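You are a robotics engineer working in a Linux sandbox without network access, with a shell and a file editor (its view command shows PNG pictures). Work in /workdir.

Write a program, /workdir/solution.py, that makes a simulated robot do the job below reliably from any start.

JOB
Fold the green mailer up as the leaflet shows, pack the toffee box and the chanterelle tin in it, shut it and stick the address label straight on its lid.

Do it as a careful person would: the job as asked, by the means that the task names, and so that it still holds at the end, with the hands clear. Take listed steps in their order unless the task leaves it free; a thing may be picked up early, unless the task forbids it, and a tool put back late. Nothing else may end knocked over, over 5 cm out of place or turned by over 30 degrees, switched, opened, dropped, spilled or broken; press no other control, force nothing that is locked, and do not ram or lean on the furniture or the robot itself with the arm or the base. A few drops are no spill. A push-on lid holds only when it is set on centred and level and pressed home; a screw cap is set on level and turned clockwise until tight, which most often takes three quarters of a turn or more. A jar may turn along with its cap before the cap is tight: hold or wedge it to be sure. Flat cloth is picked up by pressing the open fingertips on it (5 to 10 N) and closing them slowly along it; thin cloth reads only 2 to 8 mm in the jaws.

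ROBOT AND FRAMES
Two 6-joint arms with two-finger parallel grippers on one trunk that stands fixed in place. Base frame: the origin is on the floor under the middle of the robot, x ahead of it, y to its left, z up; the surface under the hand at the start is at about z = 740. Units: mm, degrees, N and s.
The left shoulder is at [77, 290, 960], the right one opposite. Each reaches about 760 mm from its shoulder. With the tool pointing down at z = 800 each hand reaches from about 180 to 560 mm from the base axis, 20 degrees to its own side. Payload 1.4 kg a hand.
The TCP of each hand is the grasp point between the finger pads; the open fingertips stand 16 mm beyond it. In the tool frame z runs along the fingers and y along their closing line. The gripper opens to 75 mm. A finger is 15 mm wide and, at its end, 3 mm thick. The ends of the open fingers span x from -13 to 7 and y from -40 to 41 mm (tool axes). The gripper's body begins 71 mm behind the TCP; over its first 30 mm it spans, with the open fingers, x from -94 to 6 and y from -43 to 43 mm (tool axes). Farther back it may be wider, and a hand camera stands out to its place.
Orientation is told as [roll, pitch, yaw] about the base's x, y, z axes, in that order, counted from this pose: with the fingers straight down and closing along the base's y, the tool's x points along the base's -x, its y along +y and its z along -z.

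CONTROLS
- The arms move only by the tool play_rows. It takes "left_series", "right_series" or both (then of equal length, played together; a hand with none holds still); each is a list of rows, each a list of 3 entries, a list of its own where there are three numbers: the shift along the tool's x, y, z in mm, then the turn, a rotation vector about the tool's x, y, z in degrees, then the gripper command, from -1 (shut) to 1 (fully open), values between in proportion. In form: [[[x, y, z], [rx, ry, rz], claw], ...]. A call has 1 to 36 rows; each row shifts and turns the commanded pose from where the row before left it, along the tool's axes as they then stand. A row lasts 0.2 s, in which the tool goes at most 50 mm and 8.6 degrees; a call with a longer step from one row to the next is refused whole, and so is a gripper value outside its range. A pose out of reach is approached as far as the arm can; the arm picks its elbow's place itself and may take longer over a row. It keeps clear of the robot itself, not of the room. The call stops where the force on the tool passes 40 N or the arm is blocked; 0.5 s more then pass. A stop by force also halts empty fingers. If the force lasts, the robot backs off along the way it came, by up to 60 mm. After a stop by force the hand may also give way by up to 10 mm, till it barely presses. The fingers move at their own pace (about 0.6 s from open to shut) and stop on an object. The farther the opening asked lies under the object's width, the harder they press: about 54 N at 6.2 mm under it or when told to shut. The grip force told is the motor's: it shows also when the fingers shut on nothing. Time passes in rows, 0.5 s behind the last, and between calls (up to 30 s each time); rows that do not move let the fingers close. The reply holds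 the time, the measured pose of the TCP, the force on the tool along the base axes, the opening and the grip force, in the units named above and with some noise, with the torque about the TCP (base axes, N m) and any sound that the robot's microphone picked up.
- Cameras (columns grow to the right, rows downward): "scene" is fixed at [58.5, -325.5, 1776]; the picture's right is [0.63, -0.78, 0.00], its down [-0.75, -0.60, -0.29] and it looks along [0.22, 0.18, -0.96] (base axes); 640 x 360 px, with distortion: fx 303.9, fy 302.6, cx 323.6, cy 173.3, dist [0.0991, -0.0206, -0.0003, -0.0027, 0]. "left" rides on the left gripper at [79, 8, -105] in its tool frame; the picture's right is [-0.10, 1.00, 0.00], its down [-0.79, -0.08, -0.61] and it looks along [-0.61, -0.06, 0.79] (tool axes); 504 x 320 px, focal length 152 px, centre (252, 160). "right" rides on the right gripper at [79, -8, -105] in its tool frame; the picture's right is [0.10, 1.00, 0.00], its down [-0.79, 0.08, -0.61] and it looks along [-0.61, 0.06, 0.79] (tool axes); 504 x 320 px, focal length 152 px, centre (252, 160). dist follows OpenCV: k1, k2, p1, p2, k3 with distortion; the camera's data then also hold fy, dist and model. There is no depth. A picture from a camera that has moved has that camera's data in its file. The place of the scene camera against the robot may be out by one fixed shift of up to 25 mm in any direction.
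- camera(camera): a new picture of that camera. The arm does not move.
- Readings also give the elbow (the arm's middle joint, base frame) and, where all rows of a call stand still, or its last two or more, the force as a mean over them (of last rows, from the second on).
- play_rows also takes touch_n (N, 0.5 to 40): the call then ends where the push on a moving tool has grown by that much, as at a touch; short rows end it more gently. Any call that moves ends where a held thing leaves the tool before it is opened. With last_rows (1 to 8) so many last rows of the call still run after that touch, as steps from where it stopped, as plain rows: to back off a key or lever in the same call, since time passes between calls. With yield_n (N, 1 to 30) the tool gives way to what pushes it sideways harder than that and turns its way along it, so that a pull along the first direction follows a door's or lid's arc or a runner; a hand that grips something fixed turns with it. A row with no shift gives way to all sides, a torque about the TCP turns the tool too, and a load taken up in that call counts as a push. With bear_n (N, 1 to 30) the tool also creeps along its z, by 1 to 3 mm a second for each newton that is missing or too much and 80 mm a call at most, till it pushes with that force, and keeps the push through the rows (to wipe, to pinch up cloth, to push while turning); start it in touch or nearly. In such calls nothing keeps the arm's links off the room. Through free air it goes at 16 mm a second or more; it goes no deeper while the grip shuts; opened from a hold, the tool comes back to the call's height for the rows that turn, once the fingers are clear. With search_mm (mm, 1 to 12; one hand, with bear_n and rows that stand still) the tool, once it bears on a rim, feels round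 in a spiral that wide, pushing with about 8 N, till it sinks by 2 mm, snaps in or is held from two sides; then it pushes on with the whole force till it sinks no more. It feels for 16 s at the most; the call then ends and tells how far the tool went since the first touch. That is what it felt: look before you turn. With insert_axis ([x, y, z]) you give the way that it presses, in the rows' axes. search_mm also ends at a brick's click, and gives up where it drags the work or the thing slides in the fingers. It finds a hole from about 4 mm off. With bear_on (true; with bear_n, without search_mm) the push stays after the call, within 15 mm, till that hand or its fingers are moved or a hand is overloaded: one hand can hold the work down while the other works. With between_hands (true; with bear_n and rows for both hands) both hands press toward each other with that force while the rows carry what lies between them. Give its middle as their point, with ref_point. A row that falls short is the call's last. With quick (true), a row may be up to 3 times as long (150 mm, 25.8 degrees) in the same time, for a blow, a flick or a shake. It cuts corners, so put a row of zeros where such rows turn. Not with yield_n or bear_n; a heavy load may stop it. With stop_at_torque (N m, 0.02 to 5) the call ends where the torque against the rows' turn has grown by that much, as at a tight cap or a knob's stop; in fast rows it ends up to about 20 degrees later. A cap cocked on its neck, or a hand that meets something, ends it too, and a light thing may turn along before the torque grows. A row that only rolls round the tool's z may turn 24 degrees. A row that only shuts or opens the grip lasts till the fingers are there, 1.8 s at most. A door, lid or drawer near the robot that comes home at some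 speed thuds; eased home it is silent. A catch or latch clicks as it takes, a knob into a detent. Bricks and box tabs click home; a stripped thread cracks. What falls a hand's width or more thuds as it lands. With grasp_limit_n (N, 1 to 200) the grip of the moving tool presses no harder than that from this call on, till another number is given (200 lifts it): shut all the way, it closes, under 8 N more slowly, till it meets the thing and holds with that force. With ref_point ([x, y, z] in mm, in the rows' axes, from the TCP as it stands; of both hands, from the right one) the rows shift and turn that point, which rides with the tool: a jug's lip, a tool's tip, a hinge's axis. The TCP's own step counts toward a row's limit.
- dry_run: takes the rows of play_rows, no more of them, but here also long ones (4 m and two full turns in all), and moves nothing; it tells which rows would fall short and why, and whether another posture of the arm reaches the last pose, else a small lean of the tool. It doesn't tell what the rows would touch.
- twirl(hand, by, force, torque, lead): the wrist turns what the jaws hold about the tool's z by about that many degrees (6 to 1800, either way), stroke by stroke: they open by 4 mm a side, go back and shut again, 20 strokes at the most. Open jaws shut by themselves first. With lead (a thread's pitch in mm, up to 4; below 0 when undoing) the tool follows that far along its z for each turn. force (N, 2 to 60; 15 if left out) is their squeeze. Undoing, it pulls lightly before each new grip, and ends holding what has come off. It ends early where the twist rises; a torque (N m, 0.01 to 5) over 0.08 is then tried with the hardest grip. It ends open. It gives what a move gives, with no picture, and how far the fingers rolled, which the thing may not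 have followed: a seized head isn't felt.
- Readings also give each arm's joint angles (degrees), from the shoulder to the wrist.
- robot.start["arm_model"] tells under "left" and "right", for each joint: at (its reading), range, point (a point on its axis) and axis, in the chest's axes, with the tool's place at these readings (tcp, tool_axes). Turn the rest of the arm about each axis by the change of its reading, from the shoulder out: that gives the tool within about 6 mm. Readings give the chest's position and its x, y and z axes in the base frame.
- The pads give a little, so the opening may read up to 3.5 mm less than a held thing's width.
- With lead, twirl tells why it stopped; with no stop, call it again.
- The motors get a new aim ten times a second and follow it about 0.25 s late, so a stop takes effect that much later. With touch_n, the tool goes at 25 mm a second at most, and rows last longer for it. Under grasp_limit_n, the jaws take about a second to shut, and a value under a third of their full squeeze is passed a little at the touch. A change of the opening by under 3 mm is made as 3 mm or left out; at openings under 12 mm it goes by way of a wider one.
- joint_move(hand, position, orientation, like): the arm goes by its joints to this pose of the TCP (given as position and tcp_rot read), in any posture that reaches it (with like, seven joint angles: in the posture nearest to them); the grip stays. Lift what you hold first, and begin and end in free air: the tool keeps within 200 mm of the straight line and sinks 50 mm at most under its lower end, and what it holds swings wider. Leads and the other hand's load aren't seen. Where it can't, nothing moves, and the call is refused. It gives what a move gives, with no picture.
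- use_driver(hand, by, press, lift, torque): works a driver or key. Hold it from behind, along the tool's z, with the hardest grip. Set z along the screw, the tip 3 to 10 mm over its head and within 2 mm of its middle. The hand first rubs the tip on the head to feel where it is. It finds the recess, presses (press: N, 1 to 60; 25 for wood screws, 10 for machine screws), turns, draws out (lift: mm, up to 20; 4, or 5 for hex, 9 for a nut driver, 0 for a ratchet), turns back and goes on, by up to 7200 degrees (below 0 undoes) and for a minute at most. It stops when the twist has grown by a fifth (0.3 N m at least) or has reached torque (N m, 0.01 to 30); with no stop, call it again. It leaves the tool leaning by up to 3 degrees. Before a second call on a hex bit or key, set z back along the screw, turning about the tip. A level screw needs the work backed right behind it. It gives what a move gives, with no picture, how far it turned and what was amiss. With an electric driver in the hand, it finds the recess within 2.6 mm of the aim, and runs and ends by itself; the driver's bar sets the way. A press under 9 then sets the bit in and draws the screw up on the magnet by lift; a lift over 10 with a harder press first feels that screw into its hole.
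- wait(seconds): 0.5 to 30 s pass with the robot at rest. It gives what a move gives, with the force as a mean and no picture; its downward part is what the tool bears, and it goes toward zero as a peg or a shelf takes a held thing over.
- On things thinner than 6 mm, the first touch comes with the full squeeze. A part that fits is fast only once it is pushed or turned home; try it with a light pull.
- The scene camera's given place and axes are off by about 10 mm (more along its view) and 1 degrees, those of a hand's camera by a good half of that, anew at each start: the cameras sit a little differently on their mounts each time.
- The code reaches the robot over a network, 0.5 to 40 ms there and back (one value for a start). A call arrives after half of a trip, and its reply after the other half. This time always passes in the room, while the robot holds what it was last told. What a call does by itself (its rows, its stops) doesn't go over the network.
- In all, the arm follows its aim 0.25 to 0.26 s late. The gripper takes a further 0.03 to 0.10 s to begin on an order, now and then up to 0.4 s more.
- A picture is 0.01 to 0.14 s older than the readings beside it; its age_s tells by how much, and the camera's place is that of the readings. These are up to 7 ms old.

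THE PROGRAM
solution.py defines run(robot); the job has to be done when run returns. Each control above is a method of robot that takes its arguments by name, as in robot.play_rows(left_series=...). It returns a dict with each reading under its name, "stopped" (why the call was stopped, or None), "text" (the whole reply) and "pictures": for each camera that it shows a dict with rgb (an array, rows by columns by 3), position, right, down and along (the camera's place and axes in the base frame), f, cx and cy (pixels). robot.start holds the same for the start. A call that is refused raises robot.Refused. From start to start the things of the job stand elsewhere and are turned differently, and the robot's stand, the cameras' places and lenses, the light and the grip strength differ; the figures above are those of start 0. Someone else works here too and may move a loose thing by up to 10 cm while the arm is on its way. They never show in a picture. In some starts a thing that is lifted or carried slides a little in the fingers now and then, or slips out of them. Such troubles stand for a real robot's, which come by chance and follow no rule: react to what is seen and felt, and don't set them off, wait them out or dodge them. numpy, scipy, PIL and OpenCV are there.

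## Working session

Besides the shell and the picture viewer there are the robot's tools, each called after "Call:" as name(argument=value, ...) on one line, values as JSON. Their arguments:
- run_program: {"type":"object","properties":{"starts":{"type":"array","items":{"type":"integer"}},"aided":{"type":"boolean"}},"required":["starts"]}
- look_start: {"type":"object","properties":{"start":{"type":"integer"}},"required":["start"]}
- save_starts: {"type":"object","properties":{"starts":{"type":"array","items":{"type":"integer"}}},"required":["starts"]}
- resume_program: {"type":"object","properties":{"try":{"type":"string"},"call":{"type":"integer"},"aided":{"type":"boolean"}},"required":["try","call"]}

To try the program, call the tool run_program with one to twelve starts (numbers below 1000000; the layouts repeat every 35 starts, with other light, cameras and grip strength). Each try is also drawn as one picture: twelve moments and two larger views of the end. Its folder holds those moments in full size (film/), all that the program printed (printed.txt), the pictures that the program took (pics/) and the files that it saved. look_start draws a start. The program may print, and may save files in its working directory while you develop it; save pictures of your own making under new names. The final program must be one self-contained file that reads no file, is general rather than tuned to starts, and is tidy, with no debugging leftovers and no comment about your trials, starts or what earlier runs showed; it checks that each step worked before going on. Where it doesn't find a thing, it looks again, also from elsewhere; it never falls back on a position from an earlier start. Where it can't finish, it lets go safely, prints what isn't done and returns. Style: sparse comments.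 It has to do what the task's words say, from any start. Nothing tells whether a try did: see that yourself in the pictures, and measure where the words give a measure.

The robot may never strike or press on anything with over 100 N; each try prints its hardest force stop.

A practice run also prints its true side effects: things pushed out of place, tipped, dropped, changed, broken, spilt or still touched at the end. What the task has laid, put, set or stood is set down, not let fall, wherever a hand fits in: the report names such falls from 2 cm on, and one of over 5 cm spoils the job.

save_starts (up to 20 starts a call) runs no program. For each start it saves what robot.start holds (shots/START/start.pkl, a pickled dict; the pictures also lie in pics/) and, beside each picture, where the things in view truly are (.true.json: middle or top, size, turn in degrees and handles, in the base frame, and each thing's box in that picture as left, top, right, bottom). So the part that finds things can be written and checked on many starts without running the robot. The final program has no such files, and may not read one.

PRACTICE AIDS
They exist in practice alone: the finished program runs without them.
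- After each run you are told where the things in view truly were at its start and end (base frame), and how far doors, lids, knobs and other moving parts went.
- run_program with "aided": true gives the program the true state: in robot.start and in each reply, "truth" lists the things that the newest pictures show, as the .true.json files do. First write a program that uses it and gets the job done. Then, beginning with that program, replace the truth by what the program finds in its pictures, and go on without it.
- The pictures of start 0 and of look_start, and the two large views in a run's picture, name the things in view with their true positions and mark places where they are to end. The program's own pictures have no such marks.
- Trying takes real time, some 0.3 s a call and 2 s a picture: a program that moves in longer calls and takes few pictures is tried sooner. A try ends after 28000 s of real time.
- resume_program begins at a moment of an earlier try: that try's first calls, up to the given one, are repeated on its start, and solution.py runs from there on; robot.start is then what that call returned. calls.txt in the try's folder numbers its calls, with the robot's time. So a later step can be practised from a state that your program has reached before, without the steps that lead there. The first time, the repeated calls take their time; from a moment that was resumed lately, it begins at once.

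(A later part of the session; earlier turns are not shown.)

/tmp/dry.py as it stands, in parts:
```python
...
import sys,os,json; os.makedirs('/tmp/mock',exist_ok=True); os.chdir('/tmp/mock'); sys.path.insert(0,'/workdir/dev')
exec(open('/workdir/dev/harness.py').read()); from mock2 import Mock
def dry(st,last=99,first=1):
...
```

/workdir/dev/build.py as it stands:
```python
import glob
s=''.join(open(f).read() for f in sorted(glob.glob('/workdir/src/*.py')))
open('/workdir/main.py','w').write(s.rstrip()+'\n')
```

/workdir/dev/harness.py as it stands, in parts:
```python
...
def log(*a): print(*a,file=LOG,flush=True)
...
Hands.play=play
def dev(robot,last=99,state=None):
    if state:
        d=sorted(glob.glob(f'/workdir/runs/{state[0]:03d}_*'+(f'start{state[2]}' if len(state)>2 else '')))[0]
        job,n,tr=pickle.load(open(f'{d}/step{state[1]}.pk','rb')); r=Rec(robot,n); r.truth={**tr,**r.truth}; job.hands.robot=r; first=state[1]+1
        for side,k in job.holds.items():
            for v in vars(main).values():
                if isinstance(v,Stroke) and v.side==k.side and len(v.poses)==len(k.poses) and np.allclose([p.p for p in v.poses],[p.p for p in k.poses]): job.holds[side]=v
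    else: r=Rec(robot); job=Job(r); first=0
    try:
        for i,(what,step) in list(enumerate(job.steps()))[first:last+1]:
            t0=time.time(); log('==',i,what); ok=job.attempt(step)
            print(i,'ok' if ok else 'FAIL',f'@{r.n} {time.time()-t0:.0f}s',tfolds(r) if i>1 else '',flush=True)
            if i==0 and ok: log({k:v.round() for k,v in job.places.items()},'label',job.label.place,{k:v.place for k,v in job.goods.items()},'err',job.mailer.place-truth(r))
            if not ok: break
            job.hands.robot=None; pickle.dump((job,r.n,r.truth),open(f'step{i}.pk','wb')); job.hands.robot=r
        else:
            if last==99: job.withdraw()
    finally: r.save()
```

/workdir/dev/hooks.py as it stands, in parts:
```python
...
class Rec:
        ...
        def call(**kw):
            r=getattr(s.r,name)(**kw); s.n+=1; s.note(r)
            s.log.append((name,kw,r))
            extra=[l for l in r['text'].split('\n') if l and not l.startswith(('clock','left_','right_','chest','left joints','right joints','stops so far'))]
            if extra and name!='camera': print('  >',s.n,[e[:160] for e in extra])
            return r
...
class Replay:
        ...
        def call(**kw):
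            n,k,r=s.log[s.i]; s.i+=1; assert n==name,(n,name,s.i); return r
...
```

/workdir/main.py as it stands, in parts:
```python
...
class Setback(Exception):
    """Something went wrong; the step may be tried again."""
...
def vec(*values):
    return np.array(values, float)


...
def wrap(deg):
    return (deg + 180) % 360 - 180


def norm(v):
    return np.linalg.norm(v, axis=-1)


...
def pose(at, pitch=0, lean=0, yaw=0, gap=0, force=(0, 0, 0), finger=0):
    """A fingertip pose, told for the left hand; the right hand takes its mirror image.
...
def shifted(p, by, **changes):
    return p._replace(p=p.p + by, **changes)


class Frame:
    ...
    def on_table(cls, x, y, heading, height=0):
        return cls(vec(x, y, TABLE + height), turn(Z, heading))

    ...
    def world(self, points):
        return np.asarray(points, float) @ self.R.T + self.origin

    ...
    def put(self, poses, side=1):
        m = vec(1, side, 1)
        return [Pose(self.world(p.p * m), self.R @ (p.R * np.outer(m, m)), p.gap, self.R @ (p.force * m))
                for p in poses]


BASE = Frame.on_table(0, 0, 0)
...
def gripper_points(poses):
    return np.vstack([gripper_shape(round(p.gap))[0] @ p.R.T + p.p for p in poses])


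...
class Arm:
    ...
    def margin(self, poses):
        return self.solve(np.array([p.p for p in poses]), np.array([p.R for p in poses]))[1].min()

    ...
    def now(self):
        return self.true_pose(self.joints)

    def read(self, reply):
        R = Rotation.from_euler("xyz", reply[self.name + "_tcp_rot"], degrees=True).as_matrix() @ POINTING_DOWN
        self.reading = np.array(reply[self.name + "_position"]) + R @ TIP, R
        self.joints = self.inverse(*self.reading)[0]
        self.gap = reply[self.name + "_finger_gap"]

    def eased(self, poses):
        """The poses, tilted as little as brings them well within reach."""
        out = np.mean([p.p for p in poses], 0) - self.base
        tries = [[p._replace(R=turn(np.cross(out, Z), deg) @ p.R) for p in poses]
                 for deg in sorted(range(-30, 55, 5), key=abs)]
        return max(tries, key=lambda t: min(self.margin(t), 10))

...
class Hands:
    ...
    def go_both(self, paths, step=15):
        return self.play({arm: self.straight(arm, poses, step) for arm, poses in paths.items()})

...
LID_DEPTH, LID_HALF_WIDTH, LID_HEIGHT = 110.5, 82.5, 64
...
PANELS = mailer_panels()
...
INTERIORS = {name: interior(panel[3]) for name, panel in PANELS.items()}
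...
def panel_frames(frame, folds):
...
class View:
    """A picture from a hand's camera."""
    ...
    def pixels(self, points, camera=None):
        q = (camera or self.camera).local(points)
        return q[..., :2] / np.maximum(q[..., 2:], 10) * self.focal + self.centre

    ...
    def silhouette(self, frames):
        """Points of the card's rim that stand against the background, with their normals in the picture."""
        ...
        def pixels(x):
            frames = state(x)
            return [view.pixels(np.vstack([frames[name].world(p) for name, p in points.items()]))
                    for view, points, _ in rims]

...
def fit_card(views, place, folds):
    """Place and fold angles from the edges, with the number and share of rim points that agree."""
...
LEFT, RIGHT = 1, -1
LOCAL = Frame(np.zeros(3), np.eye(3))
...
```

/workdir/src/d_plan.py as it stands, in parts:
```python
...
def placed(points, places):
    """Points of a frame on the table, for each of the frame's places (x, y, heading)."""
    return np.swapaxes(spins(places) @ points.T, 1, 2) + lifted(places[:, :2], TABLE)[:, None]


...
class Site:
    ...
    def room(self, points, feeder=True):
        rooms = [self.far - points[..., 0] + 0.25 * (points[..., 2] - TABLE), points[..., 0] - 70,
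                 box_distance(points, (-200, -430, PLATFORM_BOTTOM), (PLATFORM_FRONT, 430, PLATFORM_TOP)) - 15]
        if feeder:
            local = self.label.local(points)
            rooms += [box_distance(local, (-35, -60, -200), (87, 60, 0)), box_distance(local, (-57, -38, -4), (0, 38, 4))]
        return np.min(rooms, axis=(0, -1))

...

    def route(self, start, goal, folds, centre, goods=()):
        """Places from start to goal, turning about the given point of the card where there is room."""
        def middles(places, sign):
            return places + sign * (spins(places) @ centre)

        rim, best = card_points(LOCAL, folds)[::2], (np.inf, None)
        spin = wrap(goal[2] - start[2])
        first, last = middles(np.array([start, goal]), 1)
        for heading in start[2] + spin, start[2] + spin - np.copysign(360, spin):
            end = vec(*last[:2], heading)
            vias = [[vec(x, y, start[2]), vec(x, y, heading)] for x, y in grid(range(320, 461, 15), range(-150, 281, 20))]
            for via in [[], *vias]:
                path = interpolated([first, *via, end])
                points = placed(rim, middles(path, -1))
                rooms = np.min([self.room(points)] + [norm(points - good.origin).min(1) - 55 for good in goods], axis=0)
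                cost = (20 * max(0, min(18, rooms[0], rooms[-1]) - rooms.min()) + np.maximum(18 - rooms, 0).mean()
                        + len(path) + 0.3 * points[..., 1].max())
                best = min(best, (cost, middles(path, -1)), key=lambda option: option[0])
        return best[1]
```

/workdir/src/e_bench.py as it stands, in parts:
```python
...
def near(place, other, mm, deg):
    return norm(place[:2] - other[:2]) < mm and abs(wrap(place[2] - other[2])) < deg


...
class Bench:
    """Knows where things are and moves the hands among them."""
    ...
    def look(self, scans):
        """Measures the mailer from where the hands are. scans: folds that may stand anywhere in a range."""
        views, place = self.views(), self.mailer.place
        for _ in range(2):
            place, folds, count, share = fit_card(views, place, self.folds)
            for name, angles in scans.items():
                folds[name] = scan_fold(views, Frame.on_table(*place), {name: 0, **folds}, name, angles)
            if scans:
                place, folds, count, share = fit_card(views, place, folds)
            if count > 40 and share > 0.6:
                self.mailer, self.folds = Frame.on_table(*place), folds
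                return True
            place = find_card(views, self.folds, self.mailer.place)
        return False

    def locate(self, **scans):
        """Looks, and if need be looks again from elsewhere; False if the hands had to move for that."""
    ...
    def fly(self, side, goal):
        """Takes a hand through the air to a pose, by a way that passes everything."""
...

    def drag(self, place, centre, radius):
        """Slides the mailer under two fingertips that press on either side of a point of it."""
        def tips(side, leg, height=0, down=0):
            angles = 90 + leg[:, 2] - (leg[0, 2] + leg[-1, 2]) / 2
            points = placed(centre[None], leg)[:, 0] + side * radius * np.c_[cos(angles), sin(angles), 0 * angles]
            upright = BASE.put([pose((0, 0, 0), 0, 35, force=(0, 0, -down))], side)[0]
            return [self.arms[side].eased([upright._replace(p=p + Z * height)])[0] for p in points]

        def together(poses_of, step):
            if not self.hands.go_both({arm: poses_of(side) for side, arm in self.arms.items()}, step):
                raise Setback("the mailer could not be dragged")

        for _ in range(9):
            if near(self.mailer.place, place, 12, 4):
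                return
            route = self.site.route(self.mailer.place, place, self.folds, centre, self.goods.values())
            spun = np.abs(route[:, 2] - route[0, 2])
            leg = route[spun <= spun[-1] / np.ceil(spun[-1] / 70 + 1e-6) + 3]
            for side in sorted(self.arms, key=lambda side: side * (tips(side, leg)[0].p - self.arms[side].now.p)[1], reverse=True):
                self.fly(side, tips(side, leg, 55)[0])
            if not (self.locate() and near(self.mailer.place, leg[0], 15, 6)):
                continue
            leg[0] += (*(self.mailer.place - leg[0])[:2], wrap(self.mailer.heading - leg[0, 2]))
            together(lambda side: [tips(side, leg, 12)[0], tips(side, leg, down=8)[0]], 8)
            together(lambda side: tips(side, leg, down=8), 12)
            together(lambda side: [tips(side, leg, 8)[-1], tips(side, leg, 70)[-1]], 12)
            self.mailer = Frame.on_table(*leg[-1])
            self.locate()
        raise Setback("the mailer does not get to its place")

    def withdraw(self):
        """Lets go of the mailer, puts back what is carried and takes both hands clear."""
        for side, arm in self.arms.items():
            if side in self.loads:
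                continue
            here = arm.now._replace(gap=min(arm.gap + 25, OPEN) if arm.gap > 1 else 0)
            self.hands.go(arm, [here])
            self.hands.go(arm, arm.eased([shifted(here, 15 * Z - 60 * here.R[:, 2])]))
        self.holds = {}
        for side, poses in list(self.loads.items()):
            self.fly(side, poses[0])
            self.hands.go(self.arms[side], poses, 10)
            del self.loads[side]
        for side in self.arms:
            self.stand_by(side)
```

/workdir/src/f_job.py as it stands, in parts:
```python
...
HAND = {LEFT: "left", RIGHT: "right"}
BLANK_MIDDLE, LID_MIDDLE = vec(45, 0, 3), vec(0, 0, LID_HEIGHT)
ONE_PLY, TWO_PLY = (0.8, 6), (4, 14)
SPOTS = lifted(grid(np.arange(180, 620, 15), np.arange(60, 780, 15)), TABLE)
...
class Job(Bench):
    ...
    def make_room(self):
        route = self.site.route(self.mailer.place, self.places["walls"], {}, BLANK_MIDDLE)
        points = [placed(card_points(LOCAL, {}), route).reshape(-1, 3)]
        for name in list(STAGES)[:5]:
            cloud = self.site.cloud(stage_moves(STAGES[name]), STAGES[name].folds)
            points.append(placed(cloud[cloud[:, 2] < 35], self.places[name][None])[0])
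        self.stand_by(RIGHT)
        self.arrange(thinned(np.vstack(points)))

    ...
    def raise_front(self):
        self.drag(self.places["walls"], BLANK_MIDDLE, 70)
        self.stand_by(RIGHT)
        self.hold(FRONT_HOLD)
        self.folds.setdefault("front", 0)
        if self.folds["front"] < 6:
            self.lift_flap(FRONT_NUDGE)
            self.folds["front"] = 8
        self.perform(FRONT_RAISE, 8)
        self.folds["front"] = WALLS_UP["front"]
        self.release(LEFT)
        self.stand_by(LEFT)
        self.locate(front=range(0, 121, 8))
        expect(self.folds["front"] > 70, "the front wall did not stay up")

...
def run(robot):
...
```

```bash
cd /workdir; cut -c1-200 runs/066*/log.txt | head -50; python3 dev/view.py last 0.5 4 'film/*' | tail -1
```

```text
== 0 find the mailer, the goods and the label
{'walls': array([386., -65.,  90.]), 'right ears': array([398., -65.,  10.]), 'left side': array([398., -80., -10.]), 'right side': array([386., -95.,   0.]), 'packing': array([386., -80., -15.]), 'fl
== 1 make room for folding
== 2 raise the front wall
 [32] look True [443.  11. -90.] d [ 2.  0. -0.] err [-5. -5. -1.] [(183, 0.77)] 
 [33] l  off [-1.5  5.2 -1.6] F [ 0.  0. -8.] felt [-3.  2.  9.] gap 0.0
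 [33] r  off [-0.9 -4.4 -1.5] F [ 0.  0. -8.] felt [ 1. -3. 12.] gap 0.0
 [34] l  off [21.3 -1.2 -1.7] F [ 0.  0. -8.] felt [4. 2. 7.] gap 0.0
 [34] r  off [-27.2  -5.9   0.2] F [ 0.  0. -8.] felt [-8. -2.  9.] gap 0.0
 [37] look True [387.  14. -84.] d [ 46.  22. -51.] err [-6. -6. -0.] [(40, 0.15), (184, 0.77)] 
 [41] look True [388.  15. -85.] d [ 1.  1. -1.] err [-5. -5. -1.] [(159, 0.64)] 
 [42] l  off [-3.3  4.1 -2.2] F [ 0.  0. -8.] felt [-3.  3. 11.] gap 0.0
 [42] r  off [-1.1 -6.3 -1.7] F [ 0.  0. -8.] felt [ 3. -7. 16.] gap 0.0
 [43] l  off [21.5  1.  -1.7] F [ 0.  0. -8.] felt [4. 2. 8.] gap 0.0
 [43] r  off [-24.3  -6.9   0. ] F [ 0.  0. -8.] felt [-8. -2.  9.] gap 0.0
 [46] look True [384.  14. -79.] d [ 44.  24. -50.] err [-6. -4.  0.] [(28, 0.11), (181, 0.75)] 
 [50] look True [384.  14. -80.] d [ 1.  0. -1.] err [-6. -4. -1.] [(158, 0.62)] 
 [51] l  off [-2.7  5.  -1.7] F [ 0.  0. -8.] felt [0. 1. 9.] gap 0.0
 [51] r  off [-1.4 -5.  -1.9] F [ 0.  0. -8.] felt [ 0. -8. 18.] gap 0.0
 [52] l  off [22.8  2.6 -1.3] F [ 0.  0. -8.] felt [4. 3. 8.] gap 0.0
 [52] r  off [-28.5  -5.2  -0.1] F [ 0.  0. -8.] felt [-8. -3. 10.] gap 0.0
 [55] look False [338. -14. -24.] d [0. 0. 0.] err [-50. -32.  49.] [(26, 0.09), (62, 0.2)] 
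 [59] look True [380.  15. -74.] d [ 42.  29. -50.] err [-8. -3. -1.] [(73, 0.2), (351, 0.93)] 
 [63] look True [384.  14. -74.] d [ 3. -1. -1.] err [-4. -4. -1.] [(189, 0.74)] 
 [64] l  off [-1.1  4.9 -1.8] F [ 0.  0. -8.] felt [-1.  2.  9.] gap 0.0
 [64] r  off [-0.8 -4.5 -1.6] F [ 0.  0. -8.] felt [-2. -3. 12.] gap 0.0
 [65] l  off [24.4 -0.4 -1.7] F [ 0.  0. -8.] felt [6. 2. 8.] gap 0.0
 [65] r  off [-24.1  -5.7   0.2] F [ 0.  0. -8.] felt [-7. -2.  9.] gap 0.0
 [68] look False [337. -18. -18.] d [0. 0. 0.] err [-47. -34.  50.] [(28, 0.09), (46, 0.16)] 
 [72] look True [376.  11. -69.] d [ 39.  30. -50.] err [-8. -5. -1.] [(67, 0.19), (357, 0.95)] 
 [76] look True [379.  11. -69.] d [ 4. -0. -0.] err [-5. -5. -1.] [(205, 0.81)] 
 [77] l  off [-1.4  3.7 -1.8] F [ 0.  0. -8.] felt [1. 1. 8.] gap 0.0
 [77] r  off [-1.  -5.2 -1.7] F [ 0.  0. -8.] felt [-1. -4. 13.] gap 0.0
 [78] l  off [23.9 -0.8 -1.3] F [ 0.  0. -8.] felt [4. 1. 7.] gap 0.0
 [78] r  off [-27.8  -4.6  -0.2] F [ 0.  0. -8.] felt [-6. -2. 11.] gap 0.0
 [81] look True [379.  10. -65.] d [ 42.  28. -46.] err [-4. -5. -1.] [(24, 0.08), (180, 0.69)] 
 [85] look True [379.  12. -65.] d [ 0.  1. -0.] err [-4. -3. -1.] [(168, 0.66)] 
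 [86] l  off [-1.1  4.  -2.1] F [ 0.  0. -8.] felt [-6.  4. 11.] gap 0.0
 [86] r  off [-1.7 -5.4 -1.9] F [ 0.  0. -8.] felt [-1. -5. 17.] gap 0.0
 [87] l  off [25.2  0.6 -1.7] F [ 0.  0. -8.] felt [7. 3. 9.] gap 0.0
 [87] r  off [-26.3  -4.8   0.1] F [ 0.  0. -8.] felt [-8. -2. 10.] gap 0.0
 [90] look True [372.   8. -61.] d [ 36.  29. -46.] err [-4. -5. -1.] [(26, 0.09), (182, 0.69)] 
 [94] look True [373.  10. -61.] d [ 1.  2. -0.] err [-3. -3. -1.] [(163, 0.66)] 
 [95] l  off [-0.7  3.5 -1.8] F [ 0.  0. -8.] felt [-0.  3. 10.] gap 0.0
 [95] r  off [-1.5 -5.9 -1.7] F [ 0.  0. -8.] felt [ 1. -7. 16.] gap 0.0
 [96] l  off [27.  -3.  -1.6] F [ 0.  0. -8.] felt [6. 2. 9.] gap 0.0
 [96] r  off [-26.2  -5.6  -0.2] F [ 0.  0. -8.] felt [-8. -2.  9.] gap 0.0
 [99] look True [370.   7. -57.] d [ 34.  30. -45.] err [-3. -4. -1.] [(29, 0.11), (176, 0.67)] 
 [103] look True [370.   8. -57.] d [-0.  1. -0.] err [-3. -3. -1.] [(163, 0.66)] 
 [104] l  off [-0.9  3.2 -1.9] F [ 0.  0. -8.] felt [ 2.  2. 10.] gap 0.0
/workdir/runs/066_start10 12 (600, 1280, 3)
```

```bash
cd /workdir; python3 - <<'E'
s=open('src/e_bench.py').read()
a=s.index('    def drag('); b=s.index('    def withdraw')
s=s[:a]+'''    def pressing(self, side, point, leg, height=0, down=0):
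        upright = BASE.put([pose((0, 0, 0), force=(0, 0, -down))], side)[0]
        return [self.arms[side].eased([upright._replace(p=p + Z * height)])[0] for p in placed(point[None], leg)[:, 0]]

    def drag_points(self, leg):
        """The best two flat panels to press on along this leg, far apart, and how well they will do."""
        frames = panel_frames(LOCAL, self.folds)
        points = [vec(*INTERIORS[name].mean(0), 3) for name in PANELS if "ridge" not in name and frames[name].R[2, 2] > 0.99]
        leg, rated = leg[np.linspace(0, len(leg) - 1, 4).astype(int)], {}
        for side, arm in self.arms.items():
            ways = [self.pressing(side, point, leg) for point in points]
            rated[side] = [(min(2 * arm.margin(way), self.site.room(gripper_points(way)), 15), point, np.array([p.p[1] for p in way]))
                           for point, way in zip(points, ways)]
        return max(((min(a, b, (ya - yb).min() - 160) + min(norm(p - q), 330) / 40, {LEFT: p, RIGHT: q})
                    for a, p, ya in rated[LEFT] for b, q, yb in rated[RIGHT]), key=lambda option: option[0])

    def drag(self, place):
        """Slides the blank under two fingertips, leg by leg."""
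        def together(step, poses_of):
            if not self.hands.go_both({arm: poses_of(side) for side, arm in self.arms.items()}, step):
                raise Setback("the mailer could not be dragged")

        def tips(side, height=0, down=0):
            return self.pressing(side, points[side], leg, height, down)

        for _ in range(9):
            if near(self.mailer.place, place, 12, 4):
                return
            route = self.site.route(self.mailer.place, place, self.folds, self.goods.values())
            spun = np.abs(route[:, 2] - route[0, 2])
            for parts in np.ceil(spun[-1] / 92 + 1e-6) + np.arange(3):
                leg = route[spun <= spun[-1] / parts + 3]
                score, points = self.drag_points(leg)
                if score > 14:
                    break
            for side in sorted(self.arms, key=lambda side: side * (self.arms[side].now.p - tips(side)[0].p)[1]):
                self.fly(side, tips(side, 70)[0])
            if not (self.locate() and near(self.mailer.place, leg[0], 15, 6)):
                continue
            leg[0] += (*(self.mailer.place - leg[0])[:2], wrap(self.mailer.heading - leg[0, 2]))
            together(8, lambda side: [tips(side, 12)[0], tips(side, down=7)[0]])
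            together(12, lambda side: tips(side, down=7))
            lag = {side: np.clip(arm.goal.p - arm.now.p, -20, 20) * (1, 1, 0) for side, arm in self.arms.items()}
            together(8, lambda side: [shifted(self.arms[side].goal, lag[side])])
            together(12, lambda side: [tips(side, down=5)[-1], tips(side, 8)[-1], tips(side, 70)[-1]])
            self.mailer = Frame.on_table(*leg[-1])
            self.locate()
        raise Setback("the mailer does not get to its place")

'''+s[b:]
s=s.replace("share > 0.6:","share > 0.5:")
open('src/e_bench.py','w').write(s)
s=open('src/f_job.py').read()
s=s.replace(', BLANK_MIDDLE, 70)',')').replace(', {}, BLANK_MIDDLE)',', {})').replace('BLANK_MIDDLE, LID_MIDDLE = vec(45, 0, 3), vec(0, 0, LID_HEIGHT)\n','')
open('src/f_job.py','w').write(s)
s=open('src/d_plan.py').read()
s=s.replace("def route(self, start, goal, folds, centre, goods=()):","def route(self, start, goal, folds, goods=()):").replace("turning about the given point of the card where","turning about the blank's middle where").replace("@ centre)","@ (45 * X))")
open('src/d_plan.py','w').write(s)
s=open('dev/harness.py').read()
s=s.replace("def dev(robot","""_dp=Bench.drag_points
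def drag_points(s,leg):
    o=_dp(s,leg); log('  leg',leg[0].round(),leg[-1].round(),round(o[0]),o[1][1][:2].round(),o[1][-1][:2].round()); return o
Bench.drag_points=drag_points
def dev(robot""")
open('dev/harness.py','w').write(s)
E
python3 dev/build.py; python3 - <<'E'
import cProfile,pstats,sys
sys.argv=['x']
exec(open('/tmp/dry.py').read())
cProfile.run('dry(10,2)','/tmp/prof'); pstats.Stats('/tmp/prof').sort_stats('cumtime').print_stats(14)
E
grep leg /tmp/mock/log.txt
```

```text
10: 1@2/2s 2@36/8s rows 440
Sat Dec 26 18:42:57 2026    /tmp/prof

         3793197 function calls (3788733 primitive calls) in 9.261 seconds

   Ordered by: cumulative time
   List reduced from 449 to 14 due to restriction <14>

   ncalls  tottime  percall  cumtime  percall filename:lineno(function)
        1    0.000    0.000    9.262    9.262 {built-in method builtins.exec}
        1    0.000    0.000    9.262    9.262 <string>:1(<module>)
        1    0.001    0.001    9.262    9.262 <string>:4(dry)
        1    0.000    0.000    7.555    7.555 /workdir/main.py:1533(raise_front)
        1    0.001    0.001    6.650    6.650 /workdir/main.py:1287(drag)
        3    0.118    0.039    4.174    1.391 /workdir/main.py:1096(route)
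     1176    0.100    0.000    4.141    0.004 /workdir/main.py:246(eased)
     1594    0.086    0.000    3.330    0.002 /workdir/main.py:1057(room)
       92    0.010    0.000    3.096    0.034 /workdir/main.py:1271(pressing)
     4438    0.796    0.000    3.037    0.001 /workdir/main.py:1042(box_distance)
   149341    2.523    0.000    2.523    0.000 {method 'reduce' of 'numpy.ufunc' objects}
       32    0.000    0.000    2.211    0.069 /workdir/main.py:1293(tips)
     3479    0.012    0.000    2.171    0.001 {built-in method builtins.max}
    19992    0.017    0.000    2.152    0.000 /workdir/main.py:251(<lambda>)


  leg [448.  16. -89.] [350. -30.   0.] 23 [  0. 191.] [ 171. -101.]
  leg [350. -30.   0.] [386. -65.  90.] 23 [252.   0.] [   0. -191.]
```

```bash
cd /workdir; cat > solution.py <<'E'
exec(open('/workdir/dev/harness.py').read())
main.ATTEMPTS=1
def run(robot): dev(robot,last=11,state=(66,1))
E
```

```text
(no output)
```

Call:
resume_program(try="066_start10", call=28, aided=true)

```text
start 10: the program ran to its end; ended at 211 s after 100 calls; force stops 0; side effects: parcel is still touched; picture: runs/067_start10/film.png
truly, at the start (base frame, mm): green mailer middle [448.0, 16.0, 741.0], turned -179.0 degrees; toffee box middle [595.0, 214.0, 749.0], turned -37.0 degrees; green mailer inside top [448.0, 12.0, 743.0], turned -179.0 degrees; chanterelle tin middle [458.0, 313.0, 749.0], turned -46.0 degrees; address label middle [569.0, -438.0, 815.0], turned -77.0 degrees; green mailer right back ear middle [334.0, -70.0, 741.0], turned to 0.0 degrees (shut 90.0, open 0.0); green mailer right lid wing middle [345.0, -158.0, 741.0], turned to 0.0 degrees (shut 90.0, open 0.0); green mailer right outer wall middle [324.0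, 15.0, 741.0], turned to -0.0 degrees (shut 90.0, open 0.0); green mailer right wall top middle [290.0, 15.0, 741.0], turned to -0.0 degrees (shut 90.0, open 0.0); green mailer right inner wall middle [256.0, 14.0, 741.0], turned to -0.0 degrees (shut 90.0, open 0.0); green mailer back wall middle [448.0, -71.0, 741.0], turned to -0.0 degrees (shut 90.0, open 0.0); green mailer lid middle [449.0, -156.0, 741.0], turned to -0.0 degrees (shut 90.0, open 0.0); green mailer right front ear middle [332.0, 101.0, 741.0], turned to -0.0 degrees (shut 90.0, open 0.0); green mailer tuck flap middle [450.0, -238.0, 741.0], turned to -0.0 degrees (shut 90.0, open 0.0); green mailer front wall middle [447.0, 103.0, 741.0], turned to 0.0 degrees (shut 90.0, open 0.0); green mailer left lid wing middle [554.0, -156.0, 741.0], turned to 0.0 degrees (shut 90.0, open 0.0)
truly, at the end (base frame, mm): green mailer middle [379.0, -63.0, 741.0], turned -3.0 degrees; toffee box middle [595.0, 214.0, 749.0], turned -37.0 degrees; green mailer inside top [379.0, -59.0, 743.0], turned -3.0 degrees; chanterelle tin middle [458.0, 313.0, 749.0], turned -46.0 degrees; address label middle [569.0, -438.0, 815.0], turned -77.0 degrees; green mailer back wall middle [383.0, 24.0, 741.0], turned to 0.0 degrees (shut 90.0, open 0.0); green mailer left back ear middle [268.0, 29.0, 742.0], turned to 0.2 degrees (shut 90.0, open 0.0); green mailer left outer wall middle [255.0, -56.0, 742.0], turned to 0.1 degrees (shut 90.0, open 0.0); green mailer front wall middle [374.0, -149.0, 742.0], turned to 0.0 degrees (shut 90.0, open 0.0); green mailer left wall top middle [221.0, -55.0, 742.0], turned to 0.0 degrees (shut 90.0, open 0.0); green mailer lid middle [387.0, 110.0, 742.0], turned to -0.0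 degrees (shut 90.0, open 0.0); green mailer left front ear middle [260.0, -142.0, 742.0], turned to 0.1 degrees (shut 90.0, open 0.0); green mailer left lid wing middle [283.0, 116.0, 742.0], turned to 0.2 degrees (shut 90.0, open 0.0); green mailer right back ear middle [498.0, 17.0, 742.0], turned to 0.3 degrees (shut 90.0, open 0.0); green mailer right outer wall middle [503.0, -69.0, 742.0], turned to 0.0 degrees (shut 90.0, open 0.0); green mailer left inner wall middle [188.0, -53.0, 742.0], turned to 0.2 degrees (shut 90.0, open 0.0)
truly, parts that move: green mailer right back ear turns from 90 (shut) to 0 (open) degrees: 0 at the start, 0 to 0.3 on the way, 0.3 at the end; green mailer right lid wing turns from 90 (shut) to 0 (open) degrees: 0 at the start, 0 to 0.4 on the way, 0.4 at the end; green mailer right outer wall turns from 90 (shut) to 0 (open) degrees: -0 at the start, -0 to 0.1 on the way, 0 at the end; green mailer right wall top turns from 90 (shut) to 0 (open) degrees: -0 at the start, -0.1 to 0.2 on the way, -0.1 at the end; green mailer right inner wall turns from 90 (shut) to 0 (open) degrees: -0 at the start, -0 to 0.2 on the way, 0.2 at the end; green mailer back wall turns from 90 (shut) to 0 (open) degrees: -0 at the start, -0 to -0 on the way, 0 at the end; green mailer lid turns from 90 (shut) to 0 (open) degrees: -0 at the start, -0.1 to -0 on the way, -0 at the end; green mailer right front ear turns from 90 (shut) to 0 (open) degrees: -0 at the start, -0 to 0.2 on the way, 0.1 at the end
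Setback: the mailer does not stay in place.
2 FAIL @128 358s
```

```bash
cd /workdir; cut -c1-170 runs/067*/log.txt | head -70; ls runs/067*/pics | tail -5
```

```text
== 2 raise the front wall
  leg [440.  11. -90.] [335. -30.   0.] 23 [  0. 191.] [252.   0.]
 [32] look True [445.  11. -90.] d [ 5.  0. -0.] err [-3. -5. -1.] [(181, 0.8)] 
 [33] l  off [-7.8  2.8 -0.5] F [ 0.  0. -7.] felt [-9.  4. 15.] gap 0.0
 [33] r  off [ 1.3 -0.6 -1.4] F [ 0.  0. -7.] felt [-1. -0.  6.] gap 0.0
 [35] l  off [ 3.2  1.6 -1.9] F [ 0.  0. -7.] felt [ 3. -0. -2.] gap 0.0
 [35] r  off [ -0.9 -20.9  -0.1] F [ 0.  0. -7.] felt [-2. -6. 15.] gap 0.0
 [36] l  off [ 2.   2.1 -2.3] F [ 0.  0. -7.] felt [ 2. -1. -1.] gap 0.0
 [36] r  off [  2.4 -17.5   0.2] F [ 0.  0. -7.] felt [-7. -8. 14.] gap 0.0
 [39] look True [350.   3. -20.] d [ 15.  33. -20.] err [-4. -2.  0.] [(17, 0.08), (152, 0.76)] 
  leg [350.   3. -20.] [344. -58.  38.] 21 [ 84. 112.] [   0. -124.]
 [43] look True [345.   2. -20.] d [-5. -1. -0.] err [-9. -3. -0.] [(182, 0.59)] 
 [44] l  off [ 1.9  0.8 -1. ] F [ 0.  0. -7.] felt [-1.  1.  7.] gap 0.0
 [44] r  off [ 2.1 -0.5 -0.8] F [ 0.  0. -7.] felt [-1. -2.  5.] gap 0.0
 [45] l  off [12.5 -2.3 -1.3] F [ 0.  0. -7.] felt [-0.  0.  4.] gap 0.0
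 [45] r  off [-11.   -2.8  -0.7] F [ 0.  0. -7.] felt [-6. -2.  6.] gap 0.0
 [46] l  off [17.5 -5.3 -1.3] F [ 0.  0. -7.] felt [ 5. -2.  5.] gap 0.0
 [46] r  off [-8.1 -1.3 -0.4] F [ 0.  0. -7.] felt [-6. -0.  3.] gap 0.0
 [49] look True [334. -44.  19.] d [-11.  14. -19.] err [-5. -4. -0.] [(41, 0.13), (227, 0.8)] 
  leg [334. -44.  19.] [386. -65.  90.] 23 [252.   0.] [ -84. -112.]
 [53] look True [330. -42.  19.] d [-4.  1.  0.] err [-9. -2.  0.] [(145, 0.66)] 
 [54] l  off [-7.4  5.3  0. ] F [ 0.  0. -7.] felt [ 1. -0. 10.] gap 0.0
 [54] r  off [ 2.9 -0.3 -0.6] F [ 0.  0. -7.] felt [0. 0. 2.] gap 0.0
 [55] l  off [ 3.9 -1.  -0.2] F [ 0.  0. -7.] felt [-3.  0. -1.] gap 0.0
 [55] r  off [-6.7 -5.4 -0.1] F [ 0.  0. -7.] felt [-9. -3.  5.] gap 0.0
 [56] l  off [ 3.5 -0.8 -1. ] F [ 0.  0. -7.] felt [ 3. -1. -1.] gap 0.0
 [56] r  off [-8.3 -6.2 -0.3] F [ 0.  0. -7.] felt [-9. -5.  5.] gap 0.0
 [59] look True [349. -53.  64.] d [-37.  12. -26.] err [-4. -2. -1.] [(29, 0.12), (193, 0.82)] 
  leg [349. -53.  64.] [386. -65.  90.] 23 [252.   0.] [-87.   0.]
 [63] look True [348. -54.  64.] d [-2. -0. -1.] err [-5. -3. -1.] [(209, 0.8)] 
 [64] l  off [ 3.9  0.5 -1. ] F [ 0.  0. -7.] felt [-3.  1.  2.] gap 0.0
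 [64] r  off [ 1.7 -1.6 -0.8] F [ 0.  0. -7.] felt [0. 0. 2.] gap 0.0
 [65] l  off [15.  -2.3 -1.3] F [ 0.  0. -7.] felt [ 4. -1.  3.] gap 0.0
 [65] r  off [-8.  -0.4 -0.8] F [ 0.  0. -7.] felt [-6. -1.  4.] gap 0.0
 [66] l  off [13.8 -2.6 -1.2] F [ 0.  0. -7.] felt [ 4. -2.  2.] gap 0.0
 [66] r  off [-7.5 -1.4 -0.8] F [ 0.  0. -7.] felt [-3. -1.  5.] gap 0.0
 [69] look True [358. -63.  80.] d [-28.   2. -10.] err [-5. -3. -0.] [(195, 0.8)] 
  leg [358. -63.  80.] [386. -65.  90.] 23 [252.   0.] [-87.   0.]
 [73] look True [357. -62.  80.] d [-1.  1. -0.] err [-6. -2. -0.] [(229, 0.86)] 
 [74] l  off [ 2.9  1.9 -1.3] F [ 0.  0. -7.] felt [-3.  0.  4.] gap 0.0
 [74] r  off [ 1.8  0.  -0.8] F [ 0.  0. -7.] felt [-3. -1.  3.] gap 0.0
 [75] l  off [10.5 -0.  -1.3] F [ 0.  0. -7.] felt [3. 0. 3.] gap 0.0
 [75] r  off [-4.8 -2.2 -0.8] F [ 0.  0. -7.] felt [-5. -0.  3.] gap 0.0
 [76] l  off [12.2  0.3 -1.5] F [ 0.  0. -7.] felt [ 4. -2.  2.] gap 0.0
 [76] r  off [-4.1 -3.1 -0.6] F [ 0.  0. -7.] felt [-4. -1.  2.] gap 0.0
 [79] look True [365. -64.  84.] d [-21.   1.  -6.] err [-5. -3. -0.] [(198, 0.81)] 
  leg [365. -64.  84.] [386. -65.  90.] 23 [252.   0.] [-87.   0.]
 [83] look True [364. -64.  83.] d [-2.  0. -0.] err [-6. -3. -1.] [(215, 0.84)] 
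 [84] l  off [ 4.1  2.6 -1.6] F [ 0.  0. -7.] felt [-2.  0.  2.] gap 0.0
 [84] r  off [ 2.9 -1.1 -1. ] F [ 0.  0. -7.] felt [ 0. -1.  5.] gap 0.0
 [85] l  off [ 9.   1.5 -1.4] F [ 0.  0. -7.] felt [ 5. -1.  3.] gap 0.0
 [85] r  off [-9.7 -2.6 -0.7] F [ 0.  0. -7.] felt [-4. -0.  3.] gap 0.0
 [86] l  off [13.1  1.3 -1.5] F [ 0.  0. -7.] felt [4. 0. 4.] gap 0.0
 [86] r  off [-8.8 -3.3 -0.5] F [ 0.  0. -7.] felt [-4. -1.  3.] gap 0.0
 [89] look True [372. -65.  86.] d [-14.   0.  -4.] err [-5. -3.  0.] [(194, 0.8)] 
  leg [372. -65.  86.] [386. -65.  90.] 23 [252.   0.] [-87.   0.]
 [93] look True [371. -65.  86.] d [-1.  0. -0.] err [-6. -3. -0.] [(214, 0.84)] 
 [94] l  off [ 4.   2.7 -1.6] F [ 0.  0. -7.] felt [ 1. -1.  4.] gap 0.0
 [94] r  off [ 3.3 -2.1 -0.1] F [ 0.  0. -7.] felt [0. 0. 1.] gap 0.0
 [95] l  off [ 7.   2.6 -1.4] F [ 0.  0. -7.] felt [ 4. -2.  3.] gap 0.0
 [95] r  off [-3.1 -1.7 -0.8] F [ 0.  0. -7.] felt [-4. -1.  2.] gap 0.0
 [96] l  off [11.1  3.4 -1.3] F [ 0.  0. -7.] felt [3. 1. 3.] gap 0.0
 [96] r  off [-4.  -3.  -0.4] F [ 0.  0. -7.] felt [-6. -2.  3.] gap 0.0
 [99] look True [374. -66.  87.] d [-12.  -1.  -3.] err [-5. -3. -0.] [(206, 0.85)] 
 [103] look True [371. -68.  86.] d [-3. -2. -1.] err [-8. -5. -1.] [(175, 0.88)] 
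 [104] l  off [-1.   6.3 -4. ] F [ -0.  -2. -22.] felt [ 1.  1. 20.] gap 0.0
 [107] look False [371. -68.  86.] d [0. 0. 0.] err [-8. -5. -1.] [(38, 0.34), (10, 0.1)] fr0/0
 [110] look True [370. -67.  86.] d [-1.  1.  0.] err [-9. -4. -1.] [(90, 0.55)] fr-1/0
 [113] look False [370. -67.  86.] d [0. 0. 0.] err [-9. -4. -1.] [(36, 0.32), (9, 0.09)] fr-1/0
 [116] look True [371. -66.  86.] d [ 1.  1. -0.] err [-8. -3. -1.] [(90, 0.54)] fr-2/0
148_right.png
151_left.json
151_left.png
152_right.json
152_right.png
```

```bash
cd /workdir; cat > dev/ov.py <<'E'
# overlay: python3 dev/ov.py run staterun call [call..]  (calls as numbered in log.txt: the look ends at that call). Uses truth + gauge.
import sys,glob,pickle,os; sys.path.insert(0,'/workdir'); os.chdir('/tmp/mock')
exec(open('/workdir/dev/harness.py').read())
def rundir(x): return sorted(glob.glob('/workdir/runs/*'))[-1] if x=='last' else glob.glob(f'/workdir/runs/{x}*')[0]
def load(run,call):
    """views and the Bench state saved at the look that ended at this call"""
    return pickle.load(open(f'{rundir(run)}/look{call}.pk','rb'))
def draw(v,place,folds):
    im=np.clip(v.rgb*1.2,0,255).astype(np.uint8)[:,:,::-1].copy(); im[v.hidden]//=2; im=cv2.resize(im,None,fx=2,fy=2)
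    fr=panel_frames(Frame.on_table(*place),folds); pts,n=v.silhouette(fr)
    for name,p in pts.items():
        for q in (v.pixels(fr[name].world(p))+.5)*2: cv2.circle(im,tuple(map(int,q)),1,(0,0,255),-1)
    return im
E
python3 - <<'E'
exec(open('/workdir/dev/ov.py').read())
job,n,tr=pickle.load(open(rundir('066')+'/step1.pk','rb')); st,lg=pickle.load(open(rundir('067')+'/rec.pk','rb'))
class R: pass
def views(call):
    i=call-28-1
    k=max(j for j in range(i) if lg[j][0]!='camera'); 
    for a in job.hands.arms: a.read(lg[k][2])
    r=R(); r.camera=lambda camera:[x[2] for x in lg[i-1:i+1] if x[1]['camera']==camera][0]; job.hands.robot=r
    return job.views()
ims=[]
for c in (107,):
    V=views(c)
    for v in V:
        print(c,v.arm.name,fit_card([v],vec(374,-66,87),{})); ims.append(draw(v,(374,-66,87),{}))
cv2.imwrite('/tmp/a.png',cv2.resize(np.hstack(ims),None,fx=.75,fy=.75,interpolation=cv2.INTER_AREA))
E
```

```text
107 left (array([374., -66.,  87.]), {}, 0, 0)
107 right (array([369.4, -65.7,  86.7]), {}, np.int64(37), np.float64(0.7115384615384616))
```

View /tmp/a.png

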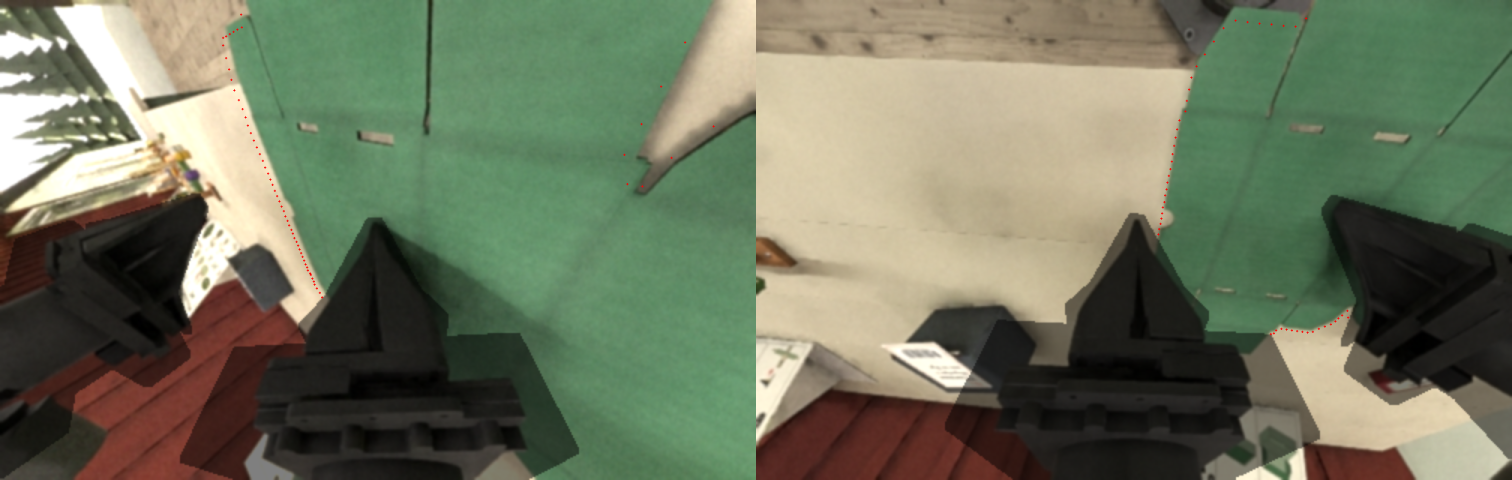

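```bash
cd /workdir; python3 - <<'E'
exec(open('/workdir/dev/ov.py').read())
job,n,tr=pickle.load(open(rundir('066')+'/step1.pk','rb'))
class R: pass
for run in('066','067'):
  st,lg=pickle.load(open(rundir(run)+'/rec.pk','rb'))
  for name in('left','right'):
    out=[]
    for i,(k,kw,rep) in enumerate(lg[:27] if run=='066' else lg):
        if k!='camera':
            for a in job.hands.arms: a.read(rep)
        elif kw['camera']==name:
            r=R(); r.camera=lambda camera:rep; job.hands.robot=r; v=View(job.hands,job.hands.left if name=='left' else job.hands.right)
            g=v.rgb[(v.rgb[...,1]>1.4*v.rgb[...,0])&(v.rgb[...,1]>50)]
            out.append('%3d,%3d,%3d/g%d'%(*v.table,np.median(g[:,1]) if len(g) else 0))
    print(run,name,*out[:22])
E
```

```text
066 left 223,204,172/g128 211,193,163/g117 221,202,171/g119 221,204,174/g122 205,189,160/g107 214,197,167/g116 214,196,165/g114 233,212,177/g130 210,192,162/g118
066 right 167,155,130/g94 194,181,152/g109 180,168,141/g101 184,172,145/g105 187,175,147/g100 174,162,136/g90 160,149,122/g85 158,147,122/g94 169,158,132/g94
067 left 195,178,146/g120 202,184,156/g113 189,172,143/g109 213,194,164/g124 186,170,142/g108 193,176,149/g108 192,175,147/g108 197,180,152/g109 193,176,148/g108 205,187,158/g115 202,184,155/g112 207,190,160/g116 217,198,168/g121 218,199,168/g122 151,142,117/g124  88,126, 93/g117  88,126, 93/g118  84,121, 89/g112  84,121, 88/g113  80,116, 85/g107  86,123, 90/g115  82,118, 86/g110
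067 right 166,154,129/g101 179,165,138/g99 165,154,128/g101 170,159,132/g103 163,152,126/g99 184,172,143/g112 169,158,131/g101 165,154,129/g99 169,157,132/g102 161,150,125/g96 174,162,136/g104 183,171,143/g110 170,159,133/g102 169,157,131/g101 186,173,145/g102 170,158,132/g100 186,173,145/g101 175,164,137/g104 183,171,143/g99 187,175,147/g111 189,176,148/g103 181,169,141/g107
```

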